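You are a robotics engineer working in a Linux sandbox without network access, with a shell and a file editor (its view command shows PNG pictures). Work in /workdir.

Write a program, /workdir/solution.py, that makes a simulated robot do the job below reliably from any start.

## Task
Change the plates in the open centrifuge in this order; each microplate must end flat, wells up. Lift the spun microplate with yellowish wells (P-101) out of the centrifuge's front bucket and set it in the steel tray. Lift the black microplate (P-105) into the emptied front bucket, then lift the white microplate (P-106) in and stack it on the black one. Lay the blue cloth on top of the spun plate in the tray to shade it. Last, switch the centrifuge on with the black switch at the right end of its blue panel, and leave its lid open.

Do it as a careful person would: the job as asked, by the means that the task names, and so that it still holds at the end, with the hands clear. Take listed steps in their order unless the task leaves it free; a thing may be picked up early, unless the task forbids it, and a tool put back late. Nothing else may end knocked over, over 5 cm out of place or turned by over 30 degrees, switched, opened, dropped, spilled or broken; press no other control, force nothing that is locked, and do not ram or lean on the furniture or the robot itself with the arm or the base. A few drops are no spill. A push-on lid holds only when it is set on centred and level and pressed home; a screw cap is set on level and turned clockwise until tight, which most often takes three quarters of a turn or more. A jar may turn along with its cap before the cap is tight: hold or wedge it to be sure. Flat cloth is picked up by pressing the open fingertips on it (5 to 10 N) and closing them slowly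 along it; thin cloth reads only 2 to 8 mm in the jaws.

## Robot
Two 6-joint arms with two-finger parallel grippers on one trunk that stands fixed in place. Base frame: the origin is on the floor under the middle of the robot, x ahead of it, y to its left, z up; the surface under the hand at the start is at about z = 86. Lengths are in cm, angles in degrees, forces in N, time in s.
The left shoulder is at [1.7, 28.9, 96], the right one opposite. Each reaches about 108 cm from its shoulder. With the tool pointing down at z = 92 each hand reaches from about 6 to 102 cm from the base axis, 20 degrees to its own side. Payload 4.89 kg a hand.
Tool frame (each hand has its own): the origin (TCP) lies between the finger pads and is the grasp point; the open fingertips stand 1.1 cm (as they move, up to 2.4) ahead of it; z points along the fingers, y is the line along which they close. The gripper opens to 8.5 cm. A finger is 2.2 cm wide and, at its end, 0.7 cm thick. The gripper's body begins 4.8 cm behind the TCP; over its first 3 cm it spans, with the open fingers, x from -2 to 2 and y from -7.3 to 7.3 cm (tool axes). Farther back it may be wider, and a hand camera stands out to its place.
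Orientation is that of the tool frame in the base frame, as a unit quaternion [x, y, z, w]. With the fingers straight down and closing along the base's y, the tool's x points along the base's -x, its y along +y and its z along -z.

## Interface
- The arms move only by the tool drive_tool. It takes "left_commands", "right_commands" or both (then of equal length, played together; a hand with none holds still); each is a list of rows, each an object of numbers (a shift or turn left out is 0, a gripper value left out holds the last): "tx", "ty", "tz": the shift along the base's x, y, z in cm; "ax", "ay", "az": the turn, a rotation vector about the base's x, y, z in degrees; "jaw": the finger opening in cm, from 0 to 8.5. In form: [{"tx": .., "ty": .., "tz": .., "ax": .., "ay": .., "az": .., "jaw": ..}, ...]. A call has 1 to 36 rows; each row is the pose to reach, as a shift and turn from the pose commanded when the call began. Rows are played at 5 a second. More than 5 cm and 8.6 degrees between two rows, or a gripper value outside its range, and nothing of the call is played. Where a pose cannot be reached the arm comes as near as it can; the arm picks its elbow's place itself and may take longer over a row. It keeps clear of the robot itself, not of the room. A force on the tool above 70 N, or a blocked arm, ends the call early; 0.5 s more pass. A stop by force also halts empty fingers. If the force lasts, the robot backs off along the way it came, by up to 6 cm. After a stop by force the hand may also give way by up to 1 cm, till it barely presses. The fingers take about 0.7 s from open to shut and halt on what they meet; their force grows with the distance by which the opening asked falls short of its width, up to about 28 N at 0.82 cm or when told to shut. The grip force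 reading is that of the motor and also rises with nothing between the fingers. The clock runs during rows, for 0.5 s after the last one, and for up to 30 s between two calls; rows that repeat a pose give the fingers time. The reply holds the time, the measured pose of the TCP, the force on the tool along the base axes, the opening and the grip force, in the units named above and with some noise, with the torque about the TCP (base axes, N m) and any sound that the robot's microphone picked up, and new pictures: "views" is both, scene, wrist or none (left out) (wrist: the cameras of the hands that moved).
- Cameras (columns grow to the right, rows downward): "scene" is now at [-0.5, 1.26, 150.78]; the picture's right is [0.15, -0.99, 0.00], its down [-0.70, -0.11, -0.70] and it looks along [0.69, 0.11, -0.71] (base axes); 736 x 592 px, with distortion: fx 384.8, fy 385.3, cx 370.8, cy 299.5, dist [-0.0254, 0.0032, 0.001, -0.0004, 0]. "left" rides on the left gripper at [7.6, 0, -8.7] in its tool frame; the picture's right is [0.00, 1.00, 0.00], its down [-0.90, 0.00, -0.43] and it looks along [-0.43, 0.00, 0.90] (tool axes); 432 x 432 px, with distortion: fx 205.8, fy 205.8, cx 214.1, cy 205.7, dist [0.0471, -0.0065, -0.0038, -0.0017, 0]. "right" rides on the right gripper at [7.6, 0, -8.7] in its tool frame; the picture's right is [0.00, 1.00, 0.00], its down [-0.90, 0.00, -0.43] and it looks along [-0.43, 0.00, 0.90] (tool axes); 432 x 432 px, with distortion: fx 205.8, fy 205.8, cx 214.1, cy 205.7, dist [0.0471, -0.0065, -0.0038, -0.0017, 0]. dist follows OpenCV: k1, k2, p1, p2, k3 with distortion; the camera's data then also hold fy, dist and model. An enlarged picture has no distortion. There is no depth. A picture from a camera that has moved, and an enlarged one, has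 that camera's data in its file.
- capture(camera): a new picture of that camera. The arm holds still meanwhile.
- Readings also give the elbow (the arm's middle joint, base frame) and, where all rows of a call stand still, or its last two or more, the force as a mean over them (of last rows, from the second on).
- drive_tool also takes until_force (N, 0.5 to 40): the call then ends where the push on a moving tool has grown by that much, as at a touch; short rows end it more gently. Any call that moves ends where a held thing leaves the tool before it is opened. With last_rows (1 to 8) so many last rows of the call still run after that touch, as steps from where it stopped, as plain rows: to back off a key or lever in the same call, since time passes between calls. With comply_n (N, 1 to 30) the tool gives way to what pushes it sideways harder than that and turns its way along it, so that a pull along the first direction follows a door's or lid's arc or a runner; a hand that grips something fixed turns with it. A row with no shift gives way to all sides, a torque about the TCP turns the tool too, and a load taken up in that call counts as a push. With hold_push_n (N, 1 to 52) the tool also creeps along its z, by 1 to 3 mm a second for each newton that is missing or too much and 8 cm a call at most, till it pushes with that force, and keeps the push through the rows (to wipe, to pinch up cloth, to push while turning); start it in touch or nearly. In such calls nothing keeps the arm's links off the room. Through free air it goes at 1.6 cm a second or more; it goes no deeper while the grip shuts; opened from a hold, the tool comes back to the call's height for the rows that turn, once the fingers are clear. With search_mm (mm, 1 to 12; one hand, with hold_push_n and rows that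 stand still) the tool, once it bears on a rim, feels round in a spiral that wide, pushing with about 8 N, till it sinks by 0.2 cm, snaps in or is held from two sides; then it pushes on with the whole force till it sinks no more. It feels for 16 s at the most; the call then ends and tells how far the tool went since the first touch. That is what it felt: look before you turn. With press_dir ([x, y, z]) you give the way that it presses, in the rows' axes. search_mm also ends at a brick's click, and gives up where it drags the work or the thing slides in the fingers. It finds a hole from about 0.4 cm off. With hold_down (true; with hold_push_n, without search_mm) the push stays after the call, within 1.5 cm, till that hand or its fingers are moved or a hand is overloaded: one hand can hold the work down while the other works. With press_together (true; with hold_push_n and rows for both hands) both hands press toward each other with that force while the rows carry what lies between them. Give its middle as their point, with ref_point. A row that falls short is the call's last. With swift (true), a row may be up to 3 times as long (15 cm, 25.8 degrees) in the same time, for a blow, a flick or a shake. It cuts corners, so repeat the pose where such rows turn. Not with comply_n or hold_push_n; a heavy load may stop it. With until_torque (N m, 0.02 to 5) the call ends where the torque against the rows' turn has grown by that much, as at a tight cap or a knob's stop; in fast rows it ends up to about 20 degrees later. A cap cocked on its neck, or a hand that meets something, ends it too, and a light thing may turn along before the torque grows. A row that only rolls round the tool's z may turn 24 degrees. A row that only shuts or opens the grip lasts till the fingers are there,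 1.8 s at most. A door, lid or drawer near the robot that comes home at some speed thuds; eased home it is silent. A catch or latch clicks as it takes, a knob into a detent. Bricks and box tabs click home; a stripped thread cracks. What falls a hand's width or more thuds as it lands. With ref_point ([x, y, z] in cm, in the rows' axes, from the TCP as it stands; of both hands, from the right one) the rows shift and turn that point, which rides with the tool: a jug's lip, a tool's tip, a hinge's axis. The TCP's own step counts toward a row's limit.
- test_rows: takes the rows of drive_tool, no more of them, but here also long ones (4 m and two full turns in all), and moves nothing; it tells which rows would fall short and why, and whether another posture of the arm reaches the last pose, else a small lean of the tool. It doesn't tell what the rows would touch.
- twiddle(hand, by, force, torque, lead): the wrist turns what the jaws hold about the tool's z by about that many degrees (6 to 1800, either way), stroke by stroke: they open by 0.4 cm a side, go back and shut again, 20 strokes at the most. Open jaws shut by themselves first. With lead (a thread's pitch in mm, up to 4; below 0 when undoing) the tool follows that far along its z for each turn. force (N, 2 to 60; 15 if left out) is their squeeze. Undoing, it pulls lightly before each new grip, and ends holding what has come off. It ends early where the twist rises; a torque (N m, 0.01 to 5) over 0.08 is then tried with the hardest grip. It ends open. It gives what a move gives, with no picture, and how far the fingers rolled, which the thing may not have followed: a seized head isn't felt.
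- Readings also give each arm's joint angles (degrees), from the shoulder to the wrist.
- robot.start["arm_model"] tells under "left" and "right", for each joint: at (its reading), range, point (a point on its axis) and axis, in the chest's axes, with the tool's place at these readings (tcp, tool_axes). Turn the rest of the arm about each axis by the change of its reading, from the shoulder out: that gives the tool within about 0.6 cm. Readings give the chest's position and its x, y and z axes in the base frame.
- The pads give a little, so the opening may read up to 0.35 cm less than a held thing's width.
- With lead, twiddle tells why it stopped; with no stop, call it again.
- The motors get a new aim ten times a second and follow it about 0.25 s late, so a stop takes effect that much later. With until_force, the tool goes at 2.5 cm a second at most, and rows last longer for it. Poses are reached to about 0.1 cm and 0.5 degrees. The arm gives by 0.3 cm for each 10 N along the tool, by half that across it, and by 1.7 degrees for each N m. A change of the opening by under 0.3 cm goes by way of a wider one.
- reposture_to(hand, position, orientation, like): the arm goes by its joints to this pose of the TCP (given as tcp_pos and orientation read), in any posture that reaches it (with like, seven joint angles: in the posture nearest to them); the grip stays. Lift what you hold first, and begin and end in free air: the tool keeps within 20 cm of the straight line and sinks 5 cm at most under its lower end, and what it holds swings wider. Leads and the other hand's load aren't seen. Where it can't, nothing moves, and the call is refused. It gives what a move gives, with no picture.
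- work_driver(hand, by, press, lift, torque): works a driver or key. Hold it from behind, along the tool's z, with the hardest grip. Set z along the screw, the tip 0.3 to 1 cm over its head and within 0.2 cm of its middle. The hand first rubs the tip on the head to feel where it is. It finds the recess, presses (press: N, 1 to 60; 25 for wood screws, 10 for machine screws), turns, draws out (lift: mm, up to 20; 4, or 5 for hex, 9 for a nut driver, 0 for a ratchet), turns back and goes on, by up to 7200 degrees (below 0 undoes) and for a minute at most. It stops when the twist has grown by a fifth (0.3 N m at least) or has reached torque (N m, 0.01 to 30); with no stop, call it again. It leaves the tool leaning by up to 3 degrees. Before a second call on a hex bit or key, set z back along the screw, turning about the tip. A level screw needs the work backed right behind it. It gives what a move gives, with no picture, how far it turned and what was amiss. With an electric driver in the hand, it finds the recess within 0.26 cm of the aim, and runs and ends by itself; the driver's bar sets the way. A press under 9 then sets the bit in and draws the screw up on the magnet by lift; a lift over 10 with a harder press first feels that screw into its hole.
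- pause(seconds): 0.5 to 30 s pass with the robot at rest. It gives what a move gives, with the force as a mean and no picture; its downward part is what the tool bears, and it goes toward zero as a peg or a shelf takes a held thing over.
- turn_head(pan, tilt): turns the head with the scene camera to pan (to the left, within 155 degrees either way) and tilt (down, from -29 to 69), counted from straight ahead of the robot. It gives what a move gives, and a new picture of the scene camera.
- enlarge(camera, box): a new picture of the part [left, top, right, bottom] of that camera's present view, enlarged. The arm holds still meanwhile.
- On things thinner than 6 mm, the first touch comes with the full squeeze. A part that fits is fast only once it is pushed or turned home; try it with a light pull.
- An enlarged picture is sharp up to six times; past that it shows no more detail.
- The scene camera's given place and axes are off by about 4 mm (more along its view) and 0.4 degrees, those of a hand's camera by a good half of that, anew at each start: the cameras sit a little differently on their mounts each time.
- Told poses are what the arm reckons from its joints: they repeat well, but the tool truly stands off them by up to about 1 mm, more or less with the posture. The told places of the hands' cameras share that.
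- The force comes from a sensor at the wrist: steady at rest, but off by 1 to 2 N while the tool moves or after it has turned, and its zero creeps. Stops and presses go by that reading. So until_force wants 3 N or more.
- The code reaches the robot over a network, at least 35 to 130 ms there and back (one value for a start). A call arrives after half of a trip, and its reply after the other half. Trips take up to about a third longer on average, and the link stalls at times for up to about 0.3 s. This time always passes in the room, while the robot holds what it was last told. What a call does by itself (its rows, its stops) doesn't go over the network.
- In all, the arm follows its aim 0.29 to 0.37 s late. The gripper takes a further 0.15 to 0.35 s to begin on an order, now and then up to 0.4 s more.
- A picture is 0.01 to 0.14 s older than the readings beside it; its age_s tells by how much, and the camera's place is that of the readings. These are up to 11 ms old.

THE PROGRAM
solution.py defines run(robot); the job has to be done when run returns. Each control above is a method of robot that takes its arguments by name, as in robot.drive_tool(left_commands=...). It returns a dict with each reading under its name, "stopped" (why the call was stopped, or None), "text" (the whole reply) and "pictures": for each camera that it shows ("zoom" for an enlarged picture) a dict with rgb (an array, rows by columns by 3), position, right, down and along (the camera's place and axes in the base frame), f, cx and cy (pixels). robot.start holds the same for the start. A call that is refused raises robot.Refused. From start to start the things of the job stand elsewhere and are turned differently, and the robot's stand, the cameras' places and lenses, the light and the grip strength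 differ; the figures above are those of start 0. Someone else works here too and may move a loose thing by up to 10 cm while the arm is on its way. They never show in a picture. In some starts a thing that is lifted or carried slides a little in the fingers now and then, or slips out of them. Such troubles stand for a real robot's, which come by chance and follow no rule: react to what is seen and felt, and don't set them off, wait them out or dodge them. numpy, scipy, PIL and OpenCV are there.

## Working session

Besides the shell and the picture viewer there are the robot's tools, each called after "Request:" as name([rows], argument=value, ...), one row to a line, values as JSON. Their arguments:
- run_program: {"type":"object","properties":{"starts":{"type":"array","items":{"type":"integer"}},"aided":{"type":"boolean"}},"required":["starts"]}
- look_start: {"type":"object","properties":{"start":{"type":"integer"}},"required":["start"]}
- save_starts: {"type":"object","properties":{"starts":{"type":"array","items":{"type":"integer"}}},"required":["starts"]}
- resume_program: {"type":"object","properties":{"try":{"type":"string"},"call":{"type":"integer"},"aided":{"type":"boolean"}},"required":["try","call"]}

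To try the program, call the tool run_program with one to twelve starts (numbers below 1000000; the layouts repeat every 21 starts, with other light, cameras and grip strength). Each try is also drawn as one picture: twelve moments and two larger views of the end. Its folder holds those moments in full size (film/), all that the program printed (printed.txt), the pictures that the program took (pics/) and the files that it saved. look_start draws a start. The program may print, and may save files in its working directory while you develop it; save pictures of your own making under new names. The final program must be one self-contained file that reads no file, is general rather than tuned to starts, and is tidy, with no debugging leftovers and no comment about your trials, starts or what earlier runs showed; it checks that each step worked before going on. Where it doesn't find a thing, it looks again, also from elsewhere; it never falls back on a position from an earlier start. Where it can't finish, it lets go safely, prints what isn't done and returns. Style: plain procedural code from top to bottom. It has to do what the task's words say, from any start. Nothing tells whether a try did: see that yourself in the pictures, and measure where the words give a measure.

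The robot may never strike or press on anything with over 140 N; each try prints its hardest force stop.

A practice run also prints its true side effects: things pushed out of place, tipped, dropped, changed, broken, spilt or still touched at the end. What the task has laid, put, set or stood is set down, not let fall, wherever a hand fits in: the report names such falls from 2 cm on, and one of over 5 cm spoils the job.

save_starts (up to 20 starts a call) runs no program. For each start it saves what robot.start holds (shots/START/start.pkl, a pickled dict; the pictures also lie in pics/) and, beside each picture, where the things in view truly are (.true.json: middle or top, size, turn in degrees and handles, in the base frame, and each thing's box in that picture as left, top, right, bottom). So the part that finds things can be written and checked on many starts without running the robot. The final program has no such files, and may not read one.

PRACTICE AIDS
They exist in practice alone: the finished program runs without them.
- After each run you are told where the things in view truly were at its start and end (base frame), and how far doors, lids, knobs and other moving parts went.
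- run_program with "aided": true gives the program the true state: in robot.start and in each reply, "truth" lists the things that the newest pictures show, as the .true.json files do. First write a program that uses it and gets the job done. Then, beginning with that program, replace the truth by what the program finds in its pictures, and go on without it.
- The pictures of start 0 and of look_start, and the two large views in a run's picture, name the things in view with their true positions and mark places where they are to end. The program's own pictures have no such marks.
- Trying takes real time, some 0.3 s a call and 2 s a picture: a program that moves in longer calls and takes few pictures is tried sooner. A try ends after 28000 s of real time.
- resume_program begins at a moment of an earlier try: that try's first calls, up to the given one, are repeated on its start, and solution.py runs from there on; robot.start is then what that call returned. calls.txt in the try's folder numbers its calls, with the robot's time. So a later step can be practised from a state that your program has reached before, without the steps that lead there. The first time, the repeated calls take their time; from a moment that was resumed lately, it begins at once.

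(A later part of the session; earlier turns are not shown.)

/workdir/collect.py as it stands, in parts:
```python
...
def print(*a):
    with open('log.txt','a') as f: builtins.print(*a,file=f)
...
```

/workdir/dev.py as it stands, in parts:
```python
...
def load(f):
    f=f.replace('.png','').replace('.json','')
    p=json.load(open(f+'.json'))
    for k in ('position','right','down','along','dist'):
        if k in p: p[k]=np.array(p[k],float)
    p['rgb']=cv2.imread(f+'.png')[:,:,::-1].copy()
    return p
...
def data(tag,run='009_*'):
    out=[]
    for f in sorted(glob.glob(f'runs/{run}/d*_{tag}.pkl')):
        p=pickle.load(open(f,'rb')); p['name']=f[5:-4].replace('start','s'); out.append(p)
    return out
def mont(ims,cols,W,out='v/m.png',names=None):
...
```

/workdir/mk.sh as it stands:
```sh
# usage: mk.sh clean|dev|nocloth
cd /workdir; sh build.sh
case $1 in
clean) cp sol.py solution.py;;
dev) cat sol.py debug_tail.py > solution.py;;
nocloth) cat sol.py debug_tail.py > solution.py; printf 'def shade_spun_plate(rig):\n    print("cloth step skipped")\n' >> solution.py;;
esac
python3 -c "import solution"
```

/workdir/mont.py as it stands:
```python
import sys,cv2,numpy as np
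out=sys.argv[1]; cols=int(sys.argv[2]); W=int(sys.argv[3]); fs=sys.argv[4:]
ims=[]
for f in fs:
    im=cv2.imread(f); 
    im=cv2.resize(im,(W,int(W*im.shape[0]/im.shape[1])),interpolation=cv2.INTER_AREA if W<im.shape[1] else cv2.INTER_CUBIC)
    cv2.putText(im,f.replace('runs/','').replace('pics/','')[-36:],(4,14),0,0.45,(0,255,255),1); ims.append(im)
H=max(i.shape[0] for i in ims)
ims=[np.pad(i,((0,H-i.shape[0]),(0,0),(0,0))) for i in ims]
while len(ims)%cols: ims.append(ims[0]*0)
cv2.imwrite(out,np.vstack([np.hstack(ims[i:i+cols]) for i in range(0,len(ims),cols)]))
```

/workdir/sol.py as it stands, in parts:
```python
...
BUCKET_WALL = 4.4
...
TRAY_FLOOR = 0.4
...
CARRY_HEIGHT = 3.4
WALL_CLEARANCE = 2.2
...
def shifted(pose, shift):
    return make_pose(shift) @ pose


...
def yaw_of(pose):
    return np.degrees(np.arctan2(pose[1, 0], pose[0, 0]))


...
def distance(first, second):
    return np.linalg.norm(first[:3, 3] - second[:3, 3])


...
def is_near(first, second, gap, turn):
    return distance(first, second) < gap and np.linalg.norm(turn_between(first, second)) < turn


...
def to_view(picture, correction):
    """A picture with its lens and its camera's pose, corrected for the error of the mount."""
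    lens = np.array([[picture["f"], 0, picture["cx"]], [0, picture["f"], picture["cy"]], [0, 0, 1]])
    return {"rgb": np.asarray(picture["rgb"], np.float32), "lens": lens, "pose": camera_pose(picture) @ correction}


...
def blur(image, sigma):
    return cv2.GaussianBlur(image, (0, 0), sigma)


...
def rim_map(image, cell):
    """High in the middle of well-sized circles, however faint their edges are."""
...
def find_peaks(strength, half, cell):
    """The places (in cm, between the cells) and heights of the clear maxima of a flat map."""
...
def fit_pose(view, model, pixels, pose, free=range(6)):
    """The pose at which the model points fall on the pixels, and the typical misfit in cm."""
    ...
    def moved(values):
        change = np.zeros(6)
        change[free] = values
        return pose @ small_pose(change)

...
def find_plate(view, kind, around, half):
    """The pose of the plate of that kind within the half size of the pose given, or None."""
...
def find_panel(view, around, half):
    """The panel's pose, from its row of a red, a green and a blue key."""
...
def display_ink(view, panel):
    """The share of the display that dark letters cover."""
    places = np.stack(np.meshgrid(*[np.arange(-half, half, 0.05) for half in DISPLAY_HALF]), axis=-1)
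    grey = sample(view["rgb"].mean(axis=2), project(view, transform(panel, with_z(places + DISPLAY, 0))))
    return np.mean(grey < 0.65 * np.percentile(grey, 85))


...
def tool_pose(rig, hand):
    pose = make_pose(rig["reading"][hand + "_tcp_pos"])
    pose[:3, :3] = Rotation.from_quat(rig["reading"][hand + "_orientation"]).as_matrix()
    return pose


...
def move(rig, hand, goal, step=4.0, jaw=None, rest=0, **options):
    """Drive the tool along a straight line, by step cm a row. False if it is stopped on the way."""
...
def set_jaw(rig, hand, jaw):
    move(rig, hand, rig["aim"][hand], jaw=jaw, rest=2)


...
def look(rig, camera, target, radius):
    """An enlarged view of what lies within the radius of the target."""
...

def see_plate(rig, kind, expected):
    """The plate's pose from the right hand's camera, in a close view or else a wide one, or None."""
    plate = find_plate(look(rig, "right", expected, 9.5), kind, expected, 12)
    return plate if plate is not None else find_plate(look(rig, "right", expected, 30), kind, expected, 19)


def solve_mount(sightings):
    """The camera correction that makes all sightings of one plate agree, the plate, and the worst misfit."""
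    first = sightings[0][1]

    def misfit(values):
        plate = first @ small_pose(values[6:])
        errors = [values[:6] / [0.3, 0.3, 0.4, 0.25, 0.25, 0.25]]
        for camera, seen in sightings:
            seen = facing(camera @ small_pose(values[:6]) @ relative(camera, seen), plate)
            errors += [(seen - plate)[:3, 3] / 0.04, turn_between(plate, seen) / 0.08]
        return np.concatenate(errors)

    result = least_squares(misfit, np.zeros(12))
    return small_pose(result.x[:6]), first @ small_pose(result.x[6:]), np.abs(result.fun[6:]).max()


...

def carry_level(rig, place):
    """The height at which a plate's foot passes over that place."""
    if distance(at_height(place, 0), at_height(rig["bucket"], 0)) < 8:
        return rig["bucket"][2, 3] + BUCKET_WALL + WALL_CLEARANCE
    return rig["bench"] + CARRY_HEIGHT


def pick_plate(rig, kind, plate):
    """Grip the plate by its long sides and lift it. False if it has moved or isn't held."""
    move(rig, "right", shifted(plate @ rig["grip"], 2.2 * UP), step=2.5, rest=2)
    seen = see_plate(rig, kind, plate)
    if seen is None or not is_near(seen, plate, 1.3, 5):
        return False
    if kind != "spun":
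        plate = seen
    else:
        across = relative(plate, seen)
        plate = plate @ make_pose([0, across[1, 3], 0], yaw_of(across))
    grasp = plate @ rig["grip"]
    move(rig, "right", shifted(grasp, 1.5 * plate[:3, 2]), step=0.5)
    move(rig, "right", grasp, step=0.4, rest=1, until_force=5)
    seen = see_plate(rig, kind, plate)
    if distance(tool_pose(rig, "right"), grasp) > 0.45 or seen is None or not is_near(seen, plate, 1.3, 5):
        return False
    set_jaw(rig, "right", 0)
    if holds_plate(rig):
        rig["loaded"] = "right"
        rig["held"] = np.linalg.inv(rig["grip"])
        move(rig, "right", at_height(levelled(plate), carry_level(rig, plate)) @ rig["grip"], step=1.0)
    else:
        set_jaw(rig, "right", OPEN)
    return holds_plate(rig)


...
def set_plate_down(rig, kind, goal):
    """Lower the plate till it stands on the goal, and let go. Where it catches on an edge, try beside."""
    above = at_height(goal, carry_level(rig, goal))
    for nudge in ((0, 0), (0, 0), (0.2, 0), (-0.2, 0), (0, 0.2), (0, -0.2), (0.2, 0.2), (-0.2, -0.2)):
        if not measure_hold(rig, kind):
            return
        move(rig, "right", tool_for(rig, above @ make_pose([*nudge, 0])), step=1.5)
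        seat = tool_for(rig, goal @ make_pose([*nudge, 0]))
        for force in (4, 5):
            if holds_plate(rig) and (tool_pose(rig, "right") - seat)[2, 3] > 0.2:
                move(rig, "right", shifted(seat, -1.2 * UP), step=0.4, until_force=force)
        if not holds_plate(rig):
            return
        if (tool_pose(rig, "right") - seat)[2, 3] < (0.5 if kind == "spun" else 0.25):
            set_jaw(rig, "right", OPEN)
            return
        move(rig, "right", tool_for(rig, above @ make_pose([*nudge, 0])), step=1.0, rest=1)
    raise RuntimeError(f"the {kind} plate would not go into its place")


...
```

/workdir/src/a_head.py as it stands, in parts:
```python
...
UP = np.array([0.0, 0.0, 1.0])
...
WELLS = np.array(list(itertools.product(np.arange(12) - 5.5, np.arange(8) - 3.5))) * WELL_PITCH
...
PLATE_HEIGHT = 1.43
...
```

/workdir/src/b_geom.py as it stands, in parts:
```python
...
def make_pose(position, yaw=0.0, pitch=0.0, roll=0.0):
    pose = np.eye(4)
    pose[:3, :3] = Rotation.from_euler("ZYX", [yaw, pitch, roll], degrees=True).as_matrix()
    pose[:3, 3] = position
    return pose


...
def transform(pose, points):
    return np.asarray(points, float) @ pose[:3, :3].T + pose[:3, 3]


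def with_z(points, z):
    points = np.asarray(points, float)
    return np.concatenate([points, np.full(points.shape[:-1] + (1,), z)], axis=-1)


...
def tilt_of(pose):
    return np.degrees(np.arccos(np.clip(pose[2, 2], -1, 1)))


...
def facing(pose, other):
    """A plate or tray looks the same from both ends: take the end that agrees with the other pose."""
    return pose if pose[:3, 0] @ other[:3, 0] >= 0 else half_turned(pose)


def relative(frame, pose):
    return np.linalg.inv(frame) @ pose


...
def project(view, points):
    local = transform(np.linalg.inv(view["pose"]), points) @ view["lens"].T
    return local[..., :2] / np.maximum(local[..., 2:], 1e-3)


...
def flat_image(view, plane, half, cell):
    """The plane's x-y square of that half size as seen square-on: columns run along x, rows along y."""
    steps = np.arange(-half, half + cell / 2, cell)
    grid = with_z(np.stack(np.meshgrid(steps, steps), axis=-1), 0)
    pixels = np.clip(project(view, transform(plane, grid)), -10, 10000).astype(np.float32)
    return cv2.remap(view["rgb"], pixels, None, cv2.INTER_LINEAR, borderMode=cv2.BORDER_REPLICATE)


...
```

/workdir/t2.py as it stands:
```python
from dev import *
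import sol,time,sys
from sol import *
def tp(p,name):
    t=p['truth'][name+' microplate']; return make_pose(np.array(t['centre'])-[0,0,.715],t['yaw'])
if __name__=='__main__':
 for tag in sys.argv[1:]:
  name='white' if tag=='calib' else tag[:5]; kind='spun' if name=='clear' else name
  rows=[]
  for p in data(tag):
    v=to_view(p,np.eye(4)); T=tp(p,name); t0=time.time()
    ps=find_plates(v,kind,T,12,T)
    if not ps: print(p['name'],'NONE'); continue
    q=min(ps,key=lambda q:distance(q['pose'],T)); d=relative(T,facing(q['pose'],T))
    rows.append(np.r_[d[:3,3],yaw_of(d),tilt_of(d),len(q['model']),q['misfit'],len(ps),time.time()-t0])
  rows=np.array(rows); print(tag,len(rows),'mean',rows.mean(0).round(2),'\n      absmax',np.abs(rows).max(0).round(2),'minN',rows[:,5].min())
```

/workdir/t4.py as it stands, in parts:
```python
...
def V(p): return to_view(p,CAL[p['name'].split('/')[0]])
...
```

```bash
cd /workdir; cut -c1-170 runs/010_start1/log.txt | sed 's/move right/mR/; s/move left/mL/; s/-> True //; s/stopped in //' | awk '{$1=$1};1' | sed -n '1,112p'
```

```text
mL <35.00 35.00 115.00 y180.0 t180.0> t=2.8 err=[-0.07 -0.03 0.01] [0. 0. 0.] F=[0.8, 0.2, -1.2] jaw=8.53
mR <40.00 -55.00 112.00 y180.0 t180.0> t=5.3 err=[-0.01 -0.01 -0.04] [ 0. -0.1 0. ] F=[0.3, 0.5, -0.4] jaw=8.53
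find_panel <48.00 -18.00 86.00 y0.0 t0.0> 42 -> <72.21 -37.46 86.00 y0.6 t0.0>
fit_edges . . -> (<39.46 -2.29 86.00 y25.4 t0.0>,-0.21)
find_tray <48.00 -18.00 86.00 y0.0 t0.0> 42 -> <39.46 -2.29 86.00 y25.4 t0.0>
> calibrate_hand_camera
find_plate white <48.00 -18.00 86.00 y0.0 t0.0> -> <52.38 -36.82 86.39 y-7.7 t0.0>
mR <52.38 -36.82 99.89 y90.0 t180.0> t=12.2 err=[-0.04 0.02 -0.04] [0.2 0.1 0.2] F=[1.1, 0.1, -0.7] jaw=8.53
find_plate white <52.38 -36.82 86.39 y-7.7 t0.0> -> <52.57 -37.05 85.96 y-8.1 t0.0>
mR <52.57 -37.05 99.46 y180.0 t165.0> t=15.8 err=[ 0. 0.06 -0.03] [ 0. -0.1 0.1] F=[0.1, -0.6, 0.2] jaw=8.53
find_plate white <52.57 -37.05 85.96 y-8.1 t0.0> -> <52.47 -36.99 85.95 y-8.1 t0.0>
mR <52.47 -36.99 99.45 y-90.0 t180.0> t=19.4 err=[-0.03 0.03 0.02] [-0.1 -0.1 0.2] F=[-1.2, -0.1, 1.3] jaw=8.53
find_plate white <52.47 -36.99 85.95 y-8.1 t0.0> -> <52.42 -37.06 85.94 y-8.1 t0.0>
mR <52.42 -37.06 99.44 y180.0 t160.0> t=23.1 err=[-0.01 0.02 0.03] [ 0. 0.1 -0.1] F=[0.2, 0.5, 0.0] jaw=8.53
find_plate white <52.42 -37.06 85.94 y-8.1 t0.0> -> <52.51 -36.98 85.96 y-8.0 t0.0>
mR <52.51 -36.98 99.46 y180.0 t180.0> t=24.9 err=[0.01 0.06 0.02] [ 0.1 -0.2 -0.1] F=[-0.1, 0.0, 0.1] jaw=8.53
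find_plate white <52.51 -36.98 85.96 y-8.0 t0.0> -> <52.50 -36.98 85.96 y-8.1 t0.0>
solve_mount -> (<-0.07 0.03 -0.06 y-0.0 t0.0>,<52.49 -37.06 86.02 y-8.1 t0.0>,1.06)
< calibrate_hand_camera -> None
mR <74.55 -23.43 103.00 y-179.4 t180.0> t=27.6 err=[-0.03 0.05 -0.07] [-0. 0. -0.3] F=[0.1, 0.2, 0.2] jaw=8.53
find_panel <72.21 -37.46 85.62 y0.6 t0.0> 16 -> <72.42 -37.77 85.62 y-0.1 t0.0>
> measure_bucket
mR <99.05 -20.01 96.02 y179.9 t160.0> t=30.2 err=[ 0.01 -0.02 -0.05] [ 0.1 0.1 -0. ] F=[0.1, 0.4, -0.6] jaw=8.53
fit_edges . . -> (<102.69 -20.07 81.26 y0.1 t0.0>,0.65)
< measure_bucket -> None
> locate_plate spun <102.69 -20.07 81.26 y0.1 t0.0>
mR <98.99 -20.08 96.02 y-179.9 t160.0> t=32.2 err=[ 0.03 0.01 -0. ] [ 0.1 0.1 -0.2] F=[0.1, 0.8, -0.3] jaw=8.53
find_plate spun <102.69 -20.07 81.26 y0.1 t0.0> -> <102.81 -20.09 80.81 y0.0 t0.0>
< locate_plate -> <102.81 -20.09 80.81 y0.0 t0.0>
> pick_plate spun <102.81 -20.09 80.81 y0.0 t0.0>
mR <101.61 -20.09 84.93 y-180.0 t160.0> t=34.4 err=[-0.02 0.04 -0.04] [ 0.1 0.1 -0.1] F=[0.2, 0.4, -0.2] jaw=8.53
find_plate spun <102.81 -20.09 80.81 y0.0 t0.0> -> <103.18 -20.12 81.38 y-0.1 t0.0>
mR <101.61 -20.12 84.23 y179.9 t160.0> t=35.7 err=[-0.02 0.05 0.01] [0.1 0.1 0. ] F=[0.0, 0.3, 0.0] jaw=8.53
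mR <101.61 -20.12 82.73 y179.9 t160.0> t=37.4 err=[0.01 0.08 0.01] [0.1 0.1 0. ] F=[-0.2, 0.5, 0.9] jaw=8.53
find_plate spun <102.81 -20.12 80.81 y-0.1 t0.0> -> <106.15 -20.16 81.17 y-0.2 t0.0>
< pick_plate -> False
> locate_plate spun <102.81 -20.09 80.81 y0.0 t0.0>
mR <101.61 -20.12 92.02 y179.9 t160.0> t=39.9 err=[ 0.02 0.05 -0.04] [0.1 0.1 0. ] F=[0.2, 0.1, -0.8] jaw=8.53
mR <99.11 -20.09 96.02 y-180.0 t160.0> t=41.4 err=[ 0.02 -0.01 0.01] [ 0.1 0.1 -0.1] F=[0.1, 0.3, -0.9] jaw=8.53
find_plate spun <102.81 -20.09 80.81 y0.0 t0.0> -> <102.83 -20.13 80.81 y0.1 t0.0>
< locate_plate -> <102.83 -20.13 80.81 y0.1 t0.0>
fit_edges . . -> (<102.49 -20.28 86.02 y-0.1 t0.0>,-0.02)
> pick_plate spun <102.83 -20.13 80.81 y0.1 t0.0>
mR <101.63 -20.13 84.93 y-179.9 t160.0> t=43.9 err=[ 0.02 -0.02 -0.01] [ 0.1 0.1 -0.2] F=[-0.2, -0.2, 0.3] jaw=8.53
find_plate spun <102.83 -20.13 80.81 y0.1 t0.0> -> <103.23 -20.15 81.34 y0.1 t0.0>
mR <101.63 -20.15 84.23 y-179.9 t160.0> t=45.1 err=[ 0.01 -0.01 -0.01] [ 0.1 0.1 -0.2] F=[0.0, 0.3, -0.4] jaw=8.53
mR <101.63 -20.15 82.73 y-179.9 t160.0> t=46.9 err=[0.02 0.01 0.04] [ 0.2 0.1 -0.1] F=[0.1, -0.1, 0.2] jaw=8.53
find_plate spun <102.83 -20.15 80.81 y0.1 t0.0> -> <102.55 -20.19 81.15 y0.0 t0.0>
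mR <101.63 -20.15 82.73 y-179.9 t160.0> t=49.4 err=[-0.03 -0.03 0.21] [ 0.1 0.3 -0.2] F=[1.1, 0.0, 3.3] jaw=8.23
mR <101.63 -20.15 89.78 y-179.9 t160.0> t=51.7 err=[-0.05 0.04 -0.04] [-0.3 -0. -0.1] F=[-0.5, -0.5, -1.2] jaw=8.23
< pick_plate
> deliver_to_tray spun
mR <85.25 -19.99 91.34 y179.9 t160.0> t=53.7 err=[-0.01 -0.03 -0.01] [-0.1 0.1 0.2] F=[0.3, -0.3, -1.0] jaw=8.19
mR <80.27 -10.28 91.34 y179.9 t160.0> t=55.2 err=[ 0.03 0.01 -0.01] [-0.1 0.1 0.1] F=[-0.3, -0.6, -1.0] jaw=8.19
mR <58.27 -10.25 91.34 y179.9 t160.0> t=57.6 err=[ 0.01 -0. -0.03] [0. 0.1 0.1] F=[0.3, -0.4, -1.2] jaw=8.02
fit_edges . . -> (<39.26 -2.40 86.02 y25.4 t0.0>,0.37)
find_tray <48.00 -18.00 86.02 y0.0 t0.0> 42 -> <39.26 -2.40 86.02 y25.4 t0.0>
find_plate spun <59.48 -10.25 89.38 y0.0 t0.1> -> <59.12 -10.35 89.54 y0.2 t0.0>
measure_hold spun <-0.36 -0.10 0.15 y0.2 t0.1>
mR <40.26 -1.81 91.20 y-154.9 t160.0> t=61.5 err=[ 0.02 0.04 -0.03] [0.1 0.2 0. ] F=[-0.5, -0.1, -0.5] jaw=8.02
fit_edges . . -> (<39.30 -2.62 86.02 y25.2 t0.0>,0.97)
> set_plate_down spun <39.30 -2.62 86.42 y25.2 t0.0>
find_plate spun <41.08 -1.50 89.40 y25.4 t0.2> -> <41.00 -1.58 89.44 y25.3 t0.0>
measure_hold spun <-0.47 -0.14 0.20 y0.2 t0.2>
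mR <38.57 -2.80 91.18 y-155.0 t160.0> t=63.0 err=[ 0.06 -0. 0. ] [0.1 0.2 0.1] F=[0.1, -0.1, -1.1] jaw=8.02
mR <38.57 -2.80 86.98 y-155.0 t160.0> -> False t=65.5 err=[0.03 0.04 1.3 ] [0.1 0.3 0.1] F=[0.7, 0.1, 2.1] jaw=8.02 row 10 (right hand): the force
mR <38.57 -2.80 88.28 y-155.0 t160.0> t=67.1 err=[0.03 0.03 0. ] [0.1 0.2 0.1] F=[-0.1, 0.1, 0.8] jaw=8.53
< set_plate_down -> None
< deliver_to_tray -> None
> locate_plate spun <39.32 -2.58 86.42 y25.3 t0.0>
mR <38.57 -2.80 92.02 y-155.0 t160.0> t=68.7 err=[0.02 0.04 0.01] [0.1 0.2 0.1] F=[-0.5, -0.2, 0.0] jaw=8.53
mR <35.97 -4.17 99.34 y-154.7 t160.0> t=70.2 err=[ 0.02 -0.02 -0. ] [-0.1 0.1 -0.1] F=[-0.3, 0.3, 0.3] jaw=8.53
find_plate spun <39.32 -2.58 86.42 y25.3 t0.0> -> <39.51 -2.39 86.25 y25.1 t0.0>
< locate_plate -> <39.51 -2.39 86.25 y25.1 t0.0>
fit_edges . . -> (<39.29 -2.58 86.02 y25.1 t0.0>,0.89)
lies_on <39.29 -2.58 86.42 y25.1 t0.0> 0.70
> locate_plate black None
mR <40.00 -55.00 112.00 y180.0 t180.0> t=74.5 err=[ 0.02 -0.02 0. ] [0. 0.2 0. ] F=[-0.3, -0.2, 1.1] jaw=8.53
find_plate black <48.00 -18.00 86.02 y0.0 t0.0> -> <45.64 -21.95 86.34 y-0.5 t0.0>
mR <41.94 -21.92 99.27 y179.5 t160.0> t=77.8 err=[-0.04 0.04 -0.04] [ 0. 0.1 -0.2] F=[-0.2, -0.3, 0.3] jaw=8.53
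find_plate black <45.64 -21.95 86.34 y-0.5 t0.0> -> <45.75 -22.13 86.04 y-0.7 t0.0>
< locate_plate -> <45.75 -22.13 86.04 y-0.7 t0.0>
> pick_plate black <45.75 -22.13 86.04 y-0.7 t0.0>
mR <44.55 -22.11 90.16 y179.3 t160.0> t=79.8 err=[0. 0.05 0.03] [ 0. 0.1 -0. ] F=[-0.1, 0.4, 0.6] jaw=8.53
find_plate black <45.75 -22.13 86.04 y-0.7 t0.0> -> <45.74 -22.18 86.03 y-0.7 t0.0>
mR <44.54 -22.17 89.45 y179.3 t160.0> t=81.1 err=[-0.01 0.03 -0.02] [0. 0.1 0. ] F=[-0.4, -0.2, 0.5] jaw=8.53
mR <44.54 -22.17 87.95 y179.3 t160.0> t=82.8 err=[-0.02 0.01 -0.03] [0. 0.1 0. ] F=[-0.5, -0.1, 0.1] jaw=8.53
find_plate black <45.74 -22.18 86.03 y-0.7 t0.0> -> <45.73 -22.19 86.04 y-0.7 t0.0>
mR <44.54 -22.17 87.95 y179.3 t160.0> t=84.7 err=[-0.02 0.01 0.01] [0.1 0.1 0. ] F=[0.0, -0.2, 0.2] jaw=7.99
mR <44.54 -22.17 91.34 y179.3 t160.0> t=86.2 err=[-0.03 0.03 0.02] [0.1 0.1 0. ] F=[-0.1, -0.7, -0.9] jaw=7.99
< pick_plate
> deliver_to_bucket black
mR <58.27 -10.25 91.34 y179.9 t160.0> t=88.4 err=[ 0.03 0.04 -0. ] [-0.2 0.3 -0.1] F=[-0.2, -0.4, -0.7] jaw=7.99
mR <80.27 -10.28 91.34 y179.9 t160.0> t=90.7 err=[0.02 0.03 0.05] [ 0. -0.1 -0.1] F=[-0.9, 0.1, -0.7] jaw=7.99
mR <85.25 -19.99 91.34 y179.9 t160.0> t=92.2 err=[0.03 0.07 0.04] [ 0. -0.1 -0.1] F=[-0.2, 0.1, -0.9] jaw=7.99
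find_plate black <86.48 -19.92 89.46 y-0.2 t0.2> -> <86.48 -20.03 89.11 y-0.3 t2.1>
measure_hold black <-0.01 -0.11 -0.35 y-0.0 t2.3>
mR <101.50 -19.97 90.39 y-179.9 t160.0> t=94.5 err=[-0.02 0.05 -0.02] [-0.3 -0.3 0.1] F=[-0.4, -0.3, -0.5] jaw=7.99
> set_plate_down black <102.69 -20.07 81.26 y0.1 t0.0>
find_plate black <102.68 -20.04 88.10 y0.1 t2.0> -> <102.74 -20.03 88.12 y0.2 t2.2>
measure_hold black <0.05 -0.10 -0.34 y0.0 t2.4>
mR <101.44 -19.97 90.40 y-179.9 t160.0> t=95.6 err=[ 0.06 0.03 -0.03] [-0.3 -0.3 0.1] F=[-0.4, 0.0, -0.6] jaw=7.99
mR <101.44 -19.97 82.60 y-179.9 t160.0> -> False t=100.2 err=[0.02 0.01 1.06] [-0.3 -0.3 0.1] F=[0.5, -0.1, -0.1] jaw=7.99 row 20 (right hand): th
mR <101.44 -19.97 83.66 y-179.9 t160.0> t=101.9 err=[0.01 0.02 0.01] [-0. 0.2 0.2] F=[0.7, -0.2, 0.7] jaw=8.53
< set_plate_down -> None
< deliver_to_bucket -> None
> locate_plate black <102.70 -20.05 81.41 y0.2 t0.0>
mR <101.44 -19.97 92.02 y-179.9 t160.0> t=104.1 err=[ 0.03 0.05 -0.02] [-0. 0.2 0.2] F=[0.6, 0.0, 0.1] jaw=8.53
mR <99.00 -20.06 96.02 y-179.8 t160.0> t=105.6 err=[-0.03 0.09 0.02] [-0. 0.2 -0. ] F=[0.2, 0.2, -0.1] jaw=8.53
find_plate black <102.70 -20.05 81.41 y0.2 t0.0> -> <102.70 -19.99 81.26 y0.4 t0.0>
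< locate_plate -> <102.70 -19.99 81.26 y0.4 t0.0>
> measure_bucket
```

View /workdir/runs/010_start1/film.png

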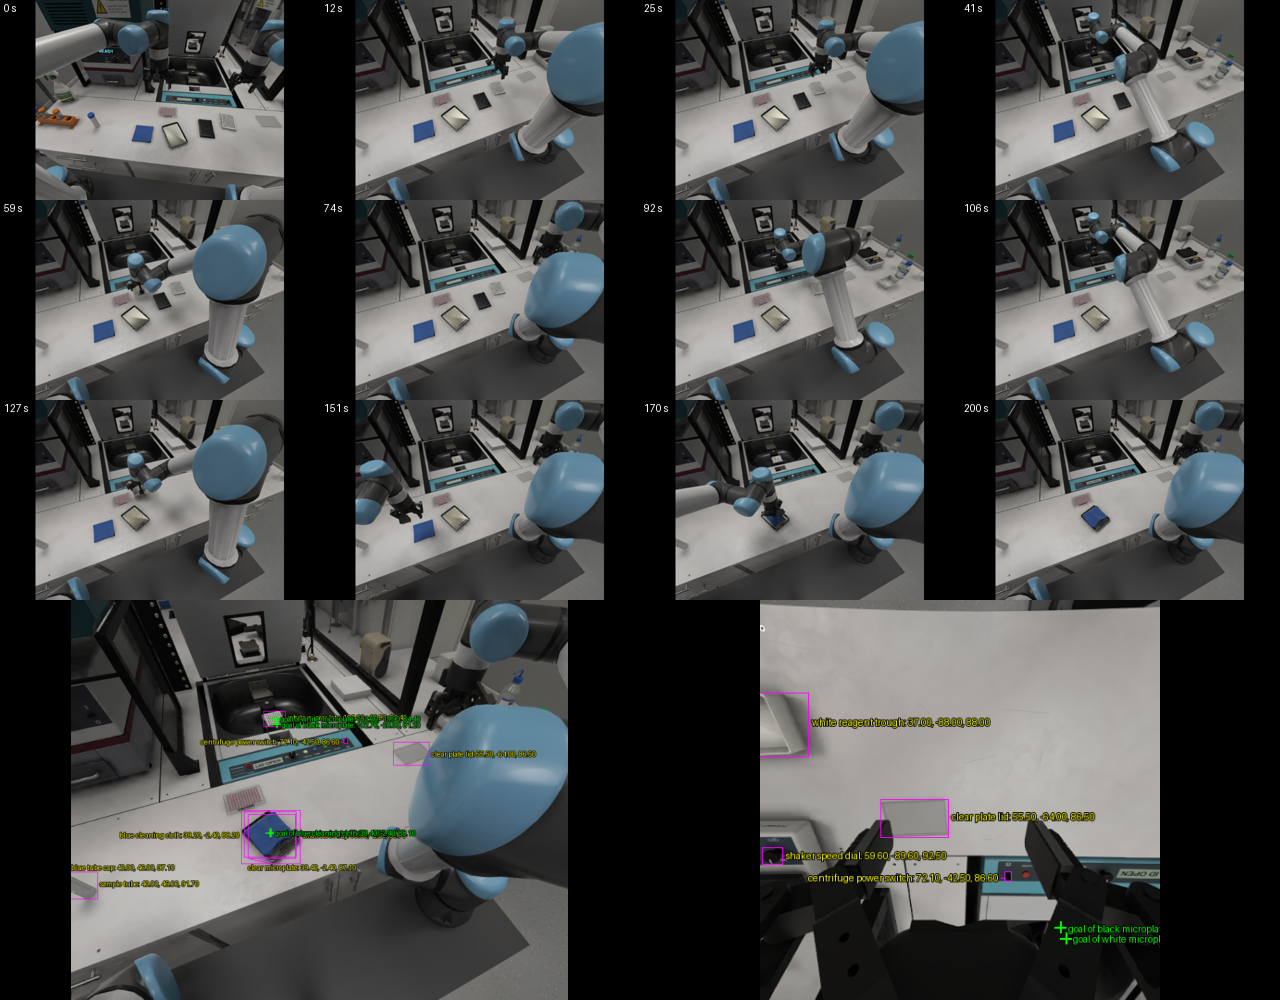

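```bash
cd /workdir && cat > lg.sh <<'E'
cut -c1-190 $1/log.txt | sed 's/move right/mR/; s/move left/mL/; s/-> True //; s/stopped in //; s/ t0.0>/>/g; s/ t180.0>/>/; s/ (right hand)//; s/ (left hand)//; s/\] \[[^]]*\] F/] F/' | awk '{$1=$1};1'
E
sh lg.sh runs/010_start1 | sed -n '/set_plate_down white/,$p'; ls runs/010_start1/pics/*.png | tail -12 | xargs python3 mont.py v/m.png 6 260
```

```text
> set_plate_down white <102.69 -20.05 82.69 y-0.1>
find_plate white <102.68 -20.05 87.89 y-0.2> -> <102.68 -20.06 87.83 y-0.3>
measure_hold white <0.05 -0.09 -0.08 y-0.0 t0.2>
mR <101.44 -19.96 89.89 y180.0 t160.0> t=133.6 err=[ 0.01 -0.01 -0.03] F=[0.0, 0.1, -1.3] jaw=7.99
mR <101.44 -19.96 83.52 y180.0 t160.0> -> False t=137.2 err=[ 0.04 -0.01 1.47] F=[0.1, 0.0, 0.8] jaw=7.99 row 15: the force on the tool
mR <101.44 -19.96 83.52 y180.0 t160.0> -> False t=138.4 err=[0.07 0.03 1.42] F=[-0.3, -0.2, 0.9] jaw=7.99 row 3: the force on the tool ch
mR <101.44 -19.96 84.94 y180.0 t160.0> t=140.1 err=[ 0.01 0.02 -0.03] F=[0.4, 0.2, -0.1] jaw=8.53
< set_plate_down -> None
< deliver_to_bucket -> None
> locate_plate white <102.69 -20.04 82.90 y0.0>
mR <101.44 -19.96 92.02 y180.0 t160.0> t=142.2 err=[ 0.05 0.03 -0.07] F=[0.2, 0.1, 0.0] jaw=8.53
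mR <98.99 -20.04 96.02 y-180.0 t160.0> t=143.7 err=[ 0.01 0.02 -0. ] F=[0.2, -0.2, 0.2] jaw=8.53
find_plate white <102.69 -20.04 82.90 y0.0> -> <102.68 -19.97 82.68 y0.1>
< locate_plate -> <102.68 -19.97 82.68 y0.1>
lies_on <102.69 -20.05 82.69 y-0.1> 0.60
mR <40.00 -55.00 112.00 y180.0> t=148.6 err=[ 0.02 0.01 -0.01] F=[0.4, -0.4, 0.1] jaw=8.53
> locate_cloth None
find_cloth <48.00 -18.00 86.02 y0.0> 42 -> <38.10 16.28 86.02 y0.0>
mL <39.60 16.28 98.62 y180.0> t=151.2 err=[-0.03 -0.04 -0.02] F=[0.5, 0.7, -0.6] jaw=4.52
find_cloth <38.10 16.28 86.62 y0.0> 20 -> <37.90 15.70 86.62 y0.0>
< locate_cloth -> <37.90 15.70 86.62 y0.0>
> pinch_cloth <37.90 15.70 86.62 y0.0>
mL <37.90 15.70 92.52 y180.0> t=152.6 err=[-0.06 -0.03 0.05] F=[0.0, 0.5, -0.4] jaw=4.52
mL <37.90 15.70 87.02 y180.0> -> False t=155.8 err=[ 0.03 -0.08 1.49] F=[0.5, 0.2, 2.3] jaw=4.52 row 13: the force on the tool changed by
find_cloth <37.90 15.70 86.61 y0.0> 12 -> <37.83 15.70 86.61 y0.0>
mL <37.97 15.62 96.52 y179.9 t179.8> t=163.3 err=[-0.16 0.03 -0.29] F=[0.3, -0.2, -0.1] jaw=0.44
< pinch_cloth
> lay_cloth
mL <40.65 -1.94 96.52 y-154.9> t=165.9 err=[ 0. -0.02 -0. ] F=[1.7, 1.0, 0.4] jaw=0.44
fit_edges . . -> (<39.31 -2.69 86.02 y24.8>,0.95)
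mL <39.31 -2.69 95.02 y-155.2> t=167.4 err=[0.03 0. 0.06] F=[1.6, 0.5, 1.4] jaw=0.44
mL <39.31 -2.69 89.85 y-155.2> -> False t=170.3 err=[ 0.1 -0.02 0.96] F=[-0.1, -0.7, 1.0] jaw=0.44 row 11: the force on the tool ch
< lay_cloth -> None
> shaded_share
mL <39.37 -2.75 92.02 y-155.3> t=175.4 err=[-0.01 0.08 -0.22] F=[0.5, -0.4, -0.7] jaw=5.51
mL <42.03 -1.44 99.45 y-155.2> t=177.2 err=[ 0.01 0.07 -0.17] F=[-0.7, -0.2, -1.0] jaw=8.53
find_plate spun <39.31 -2.69 86.42 y24.8> -> None
< shaded_share -> 1.00
mL <35.00 35.00 115.00 y180.0> t=180.7 err=[-0.01 0.09 -0.19] F=[-0.8, -1.7, -1.1] jaw=8.53
> switch_on
mR <74.94 -23.77 102.62 y179.9> t=184.2 err=[0.02 0.03 0.03] F=[0.2, -0.9, 0.8] jaw=8.53
find_panel <72.42 -37.77 85.62 y-0.1> 16 -> <72.45 -37.76 85.62 y-0.1>
display_ink <72.45 -37.76 85.62 y-0.1> -> 0.00
mR <68.84 -42.46 93.02 y179.9> t=186.7 err=[-0. 0.07 -0. ] F=[0.3, -0.4, 1.4] jaw=0.0
mR <68.84 -42.46 89.02 y179.9> t=189.0 err=[ 0.04 0.07 -0.01] F=[-0.2, -0.2, 0.1] jaw=0.0
mR <71.44 -42.46 89.02 y179.9> -> False t=191.7 err=[-0.68 0.07 0.04] F=[-1.9, 0.0, -0.6] jaw=0.0 row 11: the force on the tool c
mR <68.84 -42.46 89.02 y179.9> t=192.9 err=[ 0.02 -0. -0.02] F=[0.3, -0.1, -0.7] jaw=0.0
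mR <68.84 -42.46 92.02 y179.9> t=194.3 err=[ 0.02 0.06 -0.01] F=[-0.2, 0.3, -0.8] jaw=0.0
mR <74.97 -23.77 102.62 y179.9> t=196.7 err=[-0.03 0.05 0.02] F=[-0.4, -0.1, -0.5] jaw=8.53
find_panel <72.45 -37.76 85.62 y-0.1> 16 -> <72.44 -37.78 85.62 y-0.1>
display_ink <72.44 -37.78 85.62 y-0.1> -> 0.22
< switch_on -> None
mR <40.00 -55.00 112.00 y180.0> t=200.3 err=[0. 0.04 0. ] F=[0.3, 0.8, -0.1] jaw=8.53
```

View /workdir/v/m.png

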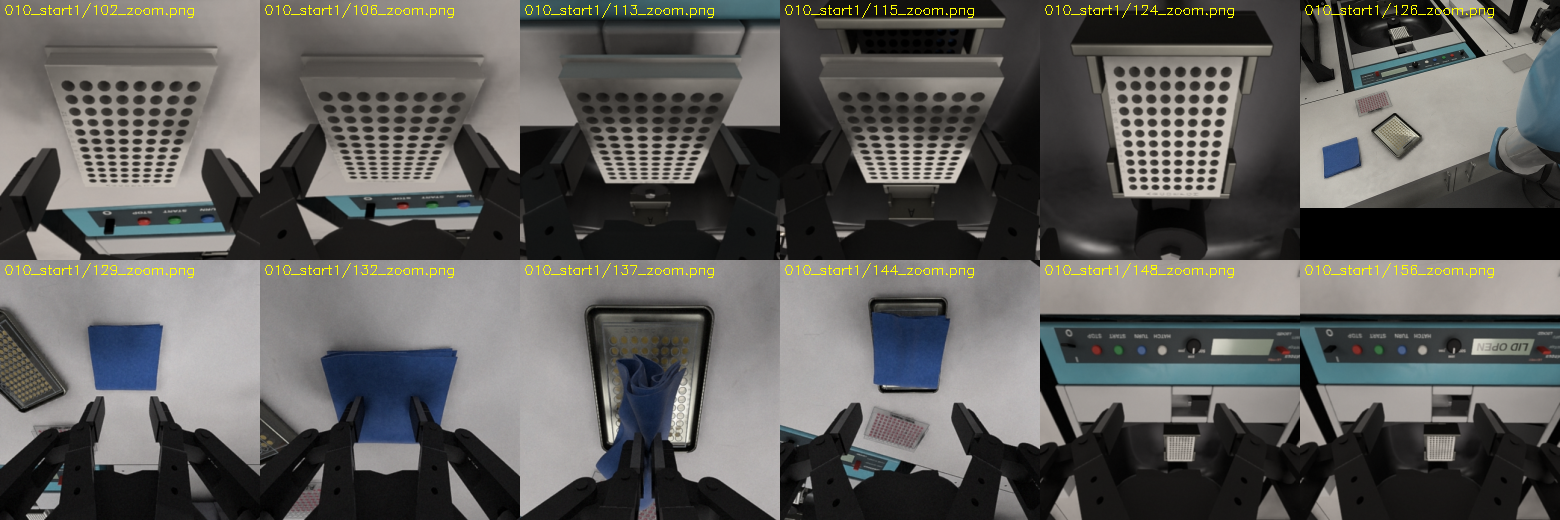

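```bash
cd /workdir && cat > t7.py <<'E'
from t4 import *
def rims(view,pose,lev=PLATE_HEIGHT):
    n=0
    for gate in (0.3,0.2,0.15):
        plane=pose@make_pose(lev*UP); half,cell=7.,.05
        pts,h=find_peaks(rim_map(flat_image(view,plane,half,cell),cell),half,cell)
        if len(pts)<20: return pose,0,0
        g,nn=cKDTree(pts).query(WELLS); f=g<gate
        if f.sum()<20: return pose,0,0
        pose,mis=fit_pose(view,with_z(WELLS[f],lev),project(view,transform(plane,with_z(pts[nn[f]],0))),pose); n=f.sum()
    return pose,n,mis
ims=[]
for tag in ('high','mid','lifted','held','placed'):
  A=[];B=[]
  for p in data('clear_'+tag):
    v=V(p); T=tp(p,'clear'); R=p['tool'][1]; T=facing(T,make_pose([0,0,0],np.degrees(np.arctan2(R[1,2],R[0,2])))); P=find_plate(v,'spun',T,12)
    if P is None: print(p['name'],None); continue
    Q,n,mis=rims(v,P); tl=p['truth']['clear microplate']['tilt']
    e=lambda P:[*relative(T,P)[:3,3],tilt_of(P)-tl]
    A.append(e(P)); B.append(e(Q)+[n,mis])
    if 's5/' in p['name'] or ('s21/' in p['name'] and tag=='held'): ims.append(flat_image(v,Q@make_pose(1.43*UP),7,.03).astype(np.uint8))
  A=np.array(A);B=np.array(B); print(tag,'yellow',A.mean(0).round(2),A.std(0).round(2),'\n    rims',B.mean(0).round(2),B.std(0).round(2),B[:,4].min())
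mont(ims,3,466)
E
python3 t7.py
```

```text
high yellow [ 0.16 -0.04 -0.18  0.  ] [0.09 0.05 0.35 0.  ] 
    rims [ 0.09 -0.04 -0.06  1.24 58.33  0.04] [ 0.08  0.05  0.1   1.13 26.91  0.01] 34.0
mid yellow [ 0.02 -0.04  0.02  0.  ] [0.03 0.05 0.21 0.  ] 
    rims [ 0.1  -0.05 -0.07  1.04 71.44  0.05] [ 0.05  0.06  0.07  0.71 17.24  0.01] 57.0
lifted yellow [-0.04 -0.04  0.07  0.  ] [0.06 0.07 0.15 0.  ] 
    rims [ 0.06 -0.03 -0.    0.43 62.33  0.05] [ 0.05  0.07  0.06  0.3  18.47  0.01] 43.0
held yellow [-0.03 -0.03  0.02  0.  ] [0.08 0.07 0.16 0.  ] 
    rims [ 0.3  -0.03 -0.23  1.89 63.38  0.04] [ 0.44  0.07  0.22  1.79 16.26  0.01] 48.0
placed yellow [ 0.07 -0.01 -0.11  0.  ] [0.11 0.05 0.27 0.  ] 
    rims [ 0.03  0.02 -0.08  1.39 62.    0.03] [ 0.14  0.07  0.22  1.5  39.97  0.02] 0.0
```

View /workdir/v/m.png

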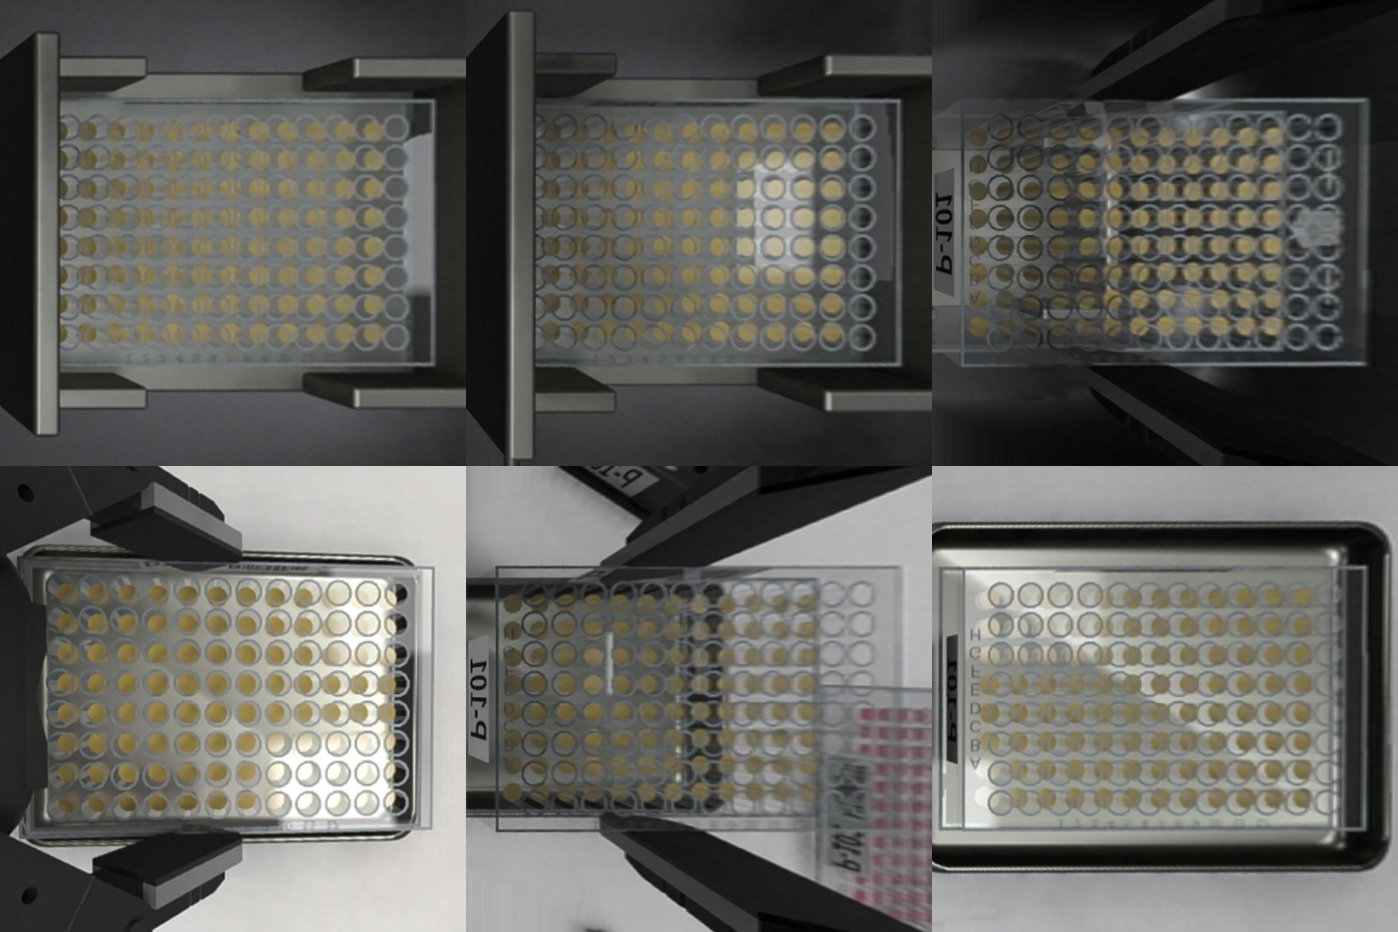

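```bash
cd /workdir && python3 - <<'E'
s=open('src/f_move.py').read()
a=s.index('def see_plate'); b=s.index('def solve_mount')
s=s[:a]+'''def support_level(rig, plate):
    for floor in (rig["bucket"], shifted(rig["tray"], TRAY_FLOOR * UP)):
        if distance(floor, plate) < 1.5:
            return floor[2, 3]
    return rig["bench"]


def see_plate(rig, kind, expected):
    """The plate's pose from the right hand's camera, in a close view or else a wide one, or None.
    The clear plate's distance shows less exactly, so it is taken from what the plate rests on."""
    for radius, half in ((9.5, 12), (30, 19)):
        view = look(rig, "right", expected, radius)
        plate = find_plate(view, kind, expected, half)
        if plate is not None:
            gap = support_level(rig, plate) - plate[2, 3]
            ray = (plate - view["pose"])[:3, 3]
            rests = kind == "spun" and abs(gap) < 0.9 and tilt_of(plate) < 1
            return shifted(plate, ray * gap / ray[2]) if rests else plate
    return None


'''+s[b:]
open('src/f_move.py','w').write(s)
s=open('src/g_job.py').read()
a=s.index('def carry_level'); b=s.index('    set_jaw(rig, "right", 0)')
s=s[:a]+'''def is_at_bucket(rig, place):
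    return np.linalg.norm((place - rig["bucket"])[:2, 3]) < 8


def carry_level(rig, place):
    """The height at which a plate's foot passes over that place."""
    if is_at_bucket(rig, place):
        return rig["bucket"][2, 3] + BUCKET_WALL + WALL_CLEARANCE
    return rig["bench"] + CARRY_HEIGHT


def still_there(rig, kind, plate):
    """The plate's pose, corrected across its width from a new view, or None if it has been moved."""
    seen = see_plate(rig, kind, plate)
    if seen is None or not is_near(seen, plate, 1.3, 5):
        return None
    return plate @ make_pose([0, relative(plate, seen)[1, 3], 0], yaw_of(relative(plate, seen)))


def pick_plate(rig, kind, plate):
    """Grip the plate by its long sides and lift it. False if it has moved or isn't held.
    In the bucket the last look is from higher up, since the wall hides the plate from close by."""
    in_bucket = is_at_bucket(rig, plate)
    move(rig, "right", shifted(plate @ rig["grip"], (5.0 if in_bucket else 2.2) * UP), step=2.5, rest=2)
    plate = still_there(rig, kind, plate)
    if plate is None:
        return False
    grasp = plate @ rig["grip"]
    move(rig, "right", shifted(grasp, 2.0 * plate[:3, 2]), step=1.0)
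    move(rig, "right", grasp, step=0.4, rest=1, until_force=5)
    if distance(tool_pose(rig, "right"), grasp) > 0.45 or not in_bucket and still_there(rig, kind, plate) is None:
        return False
'''+s[b:]
s=s.replace('[2, 3] > 0.2:','[2, 3] > 0.35:').replace('(0.5 if kind == "spun" else 0.25)','(0.6 if kind == "spun" else 0.45)')
open('src/g_job.py','w').write(s)
s=open('src/e_colour.py').read()
s=s.replace('''    return np.mean(grey < 0.65 * np.percentile(grey, 85))''','''    grey = blur(grey, 1.0)
    return np.mean(grey < 0.85 * cv2.morphologyEx(grey, cv2.MORPH_CLOSE, np.ones((17, 17))))''')
open('src/e_colour.py','w').write(s)
E
sh mk.sh dev; python3 - <<'E'
from dev import *
from sol import *
for n in (148,156):
    v=to_view(load(f'runs/010_start1/pics/{n}_zoom'),np.eye(4)); print(display_ink(v,find_panel(v,make_pose([72,-38,85.6]),16)))
E
```

```text
0.0
0.2824074074074074
```

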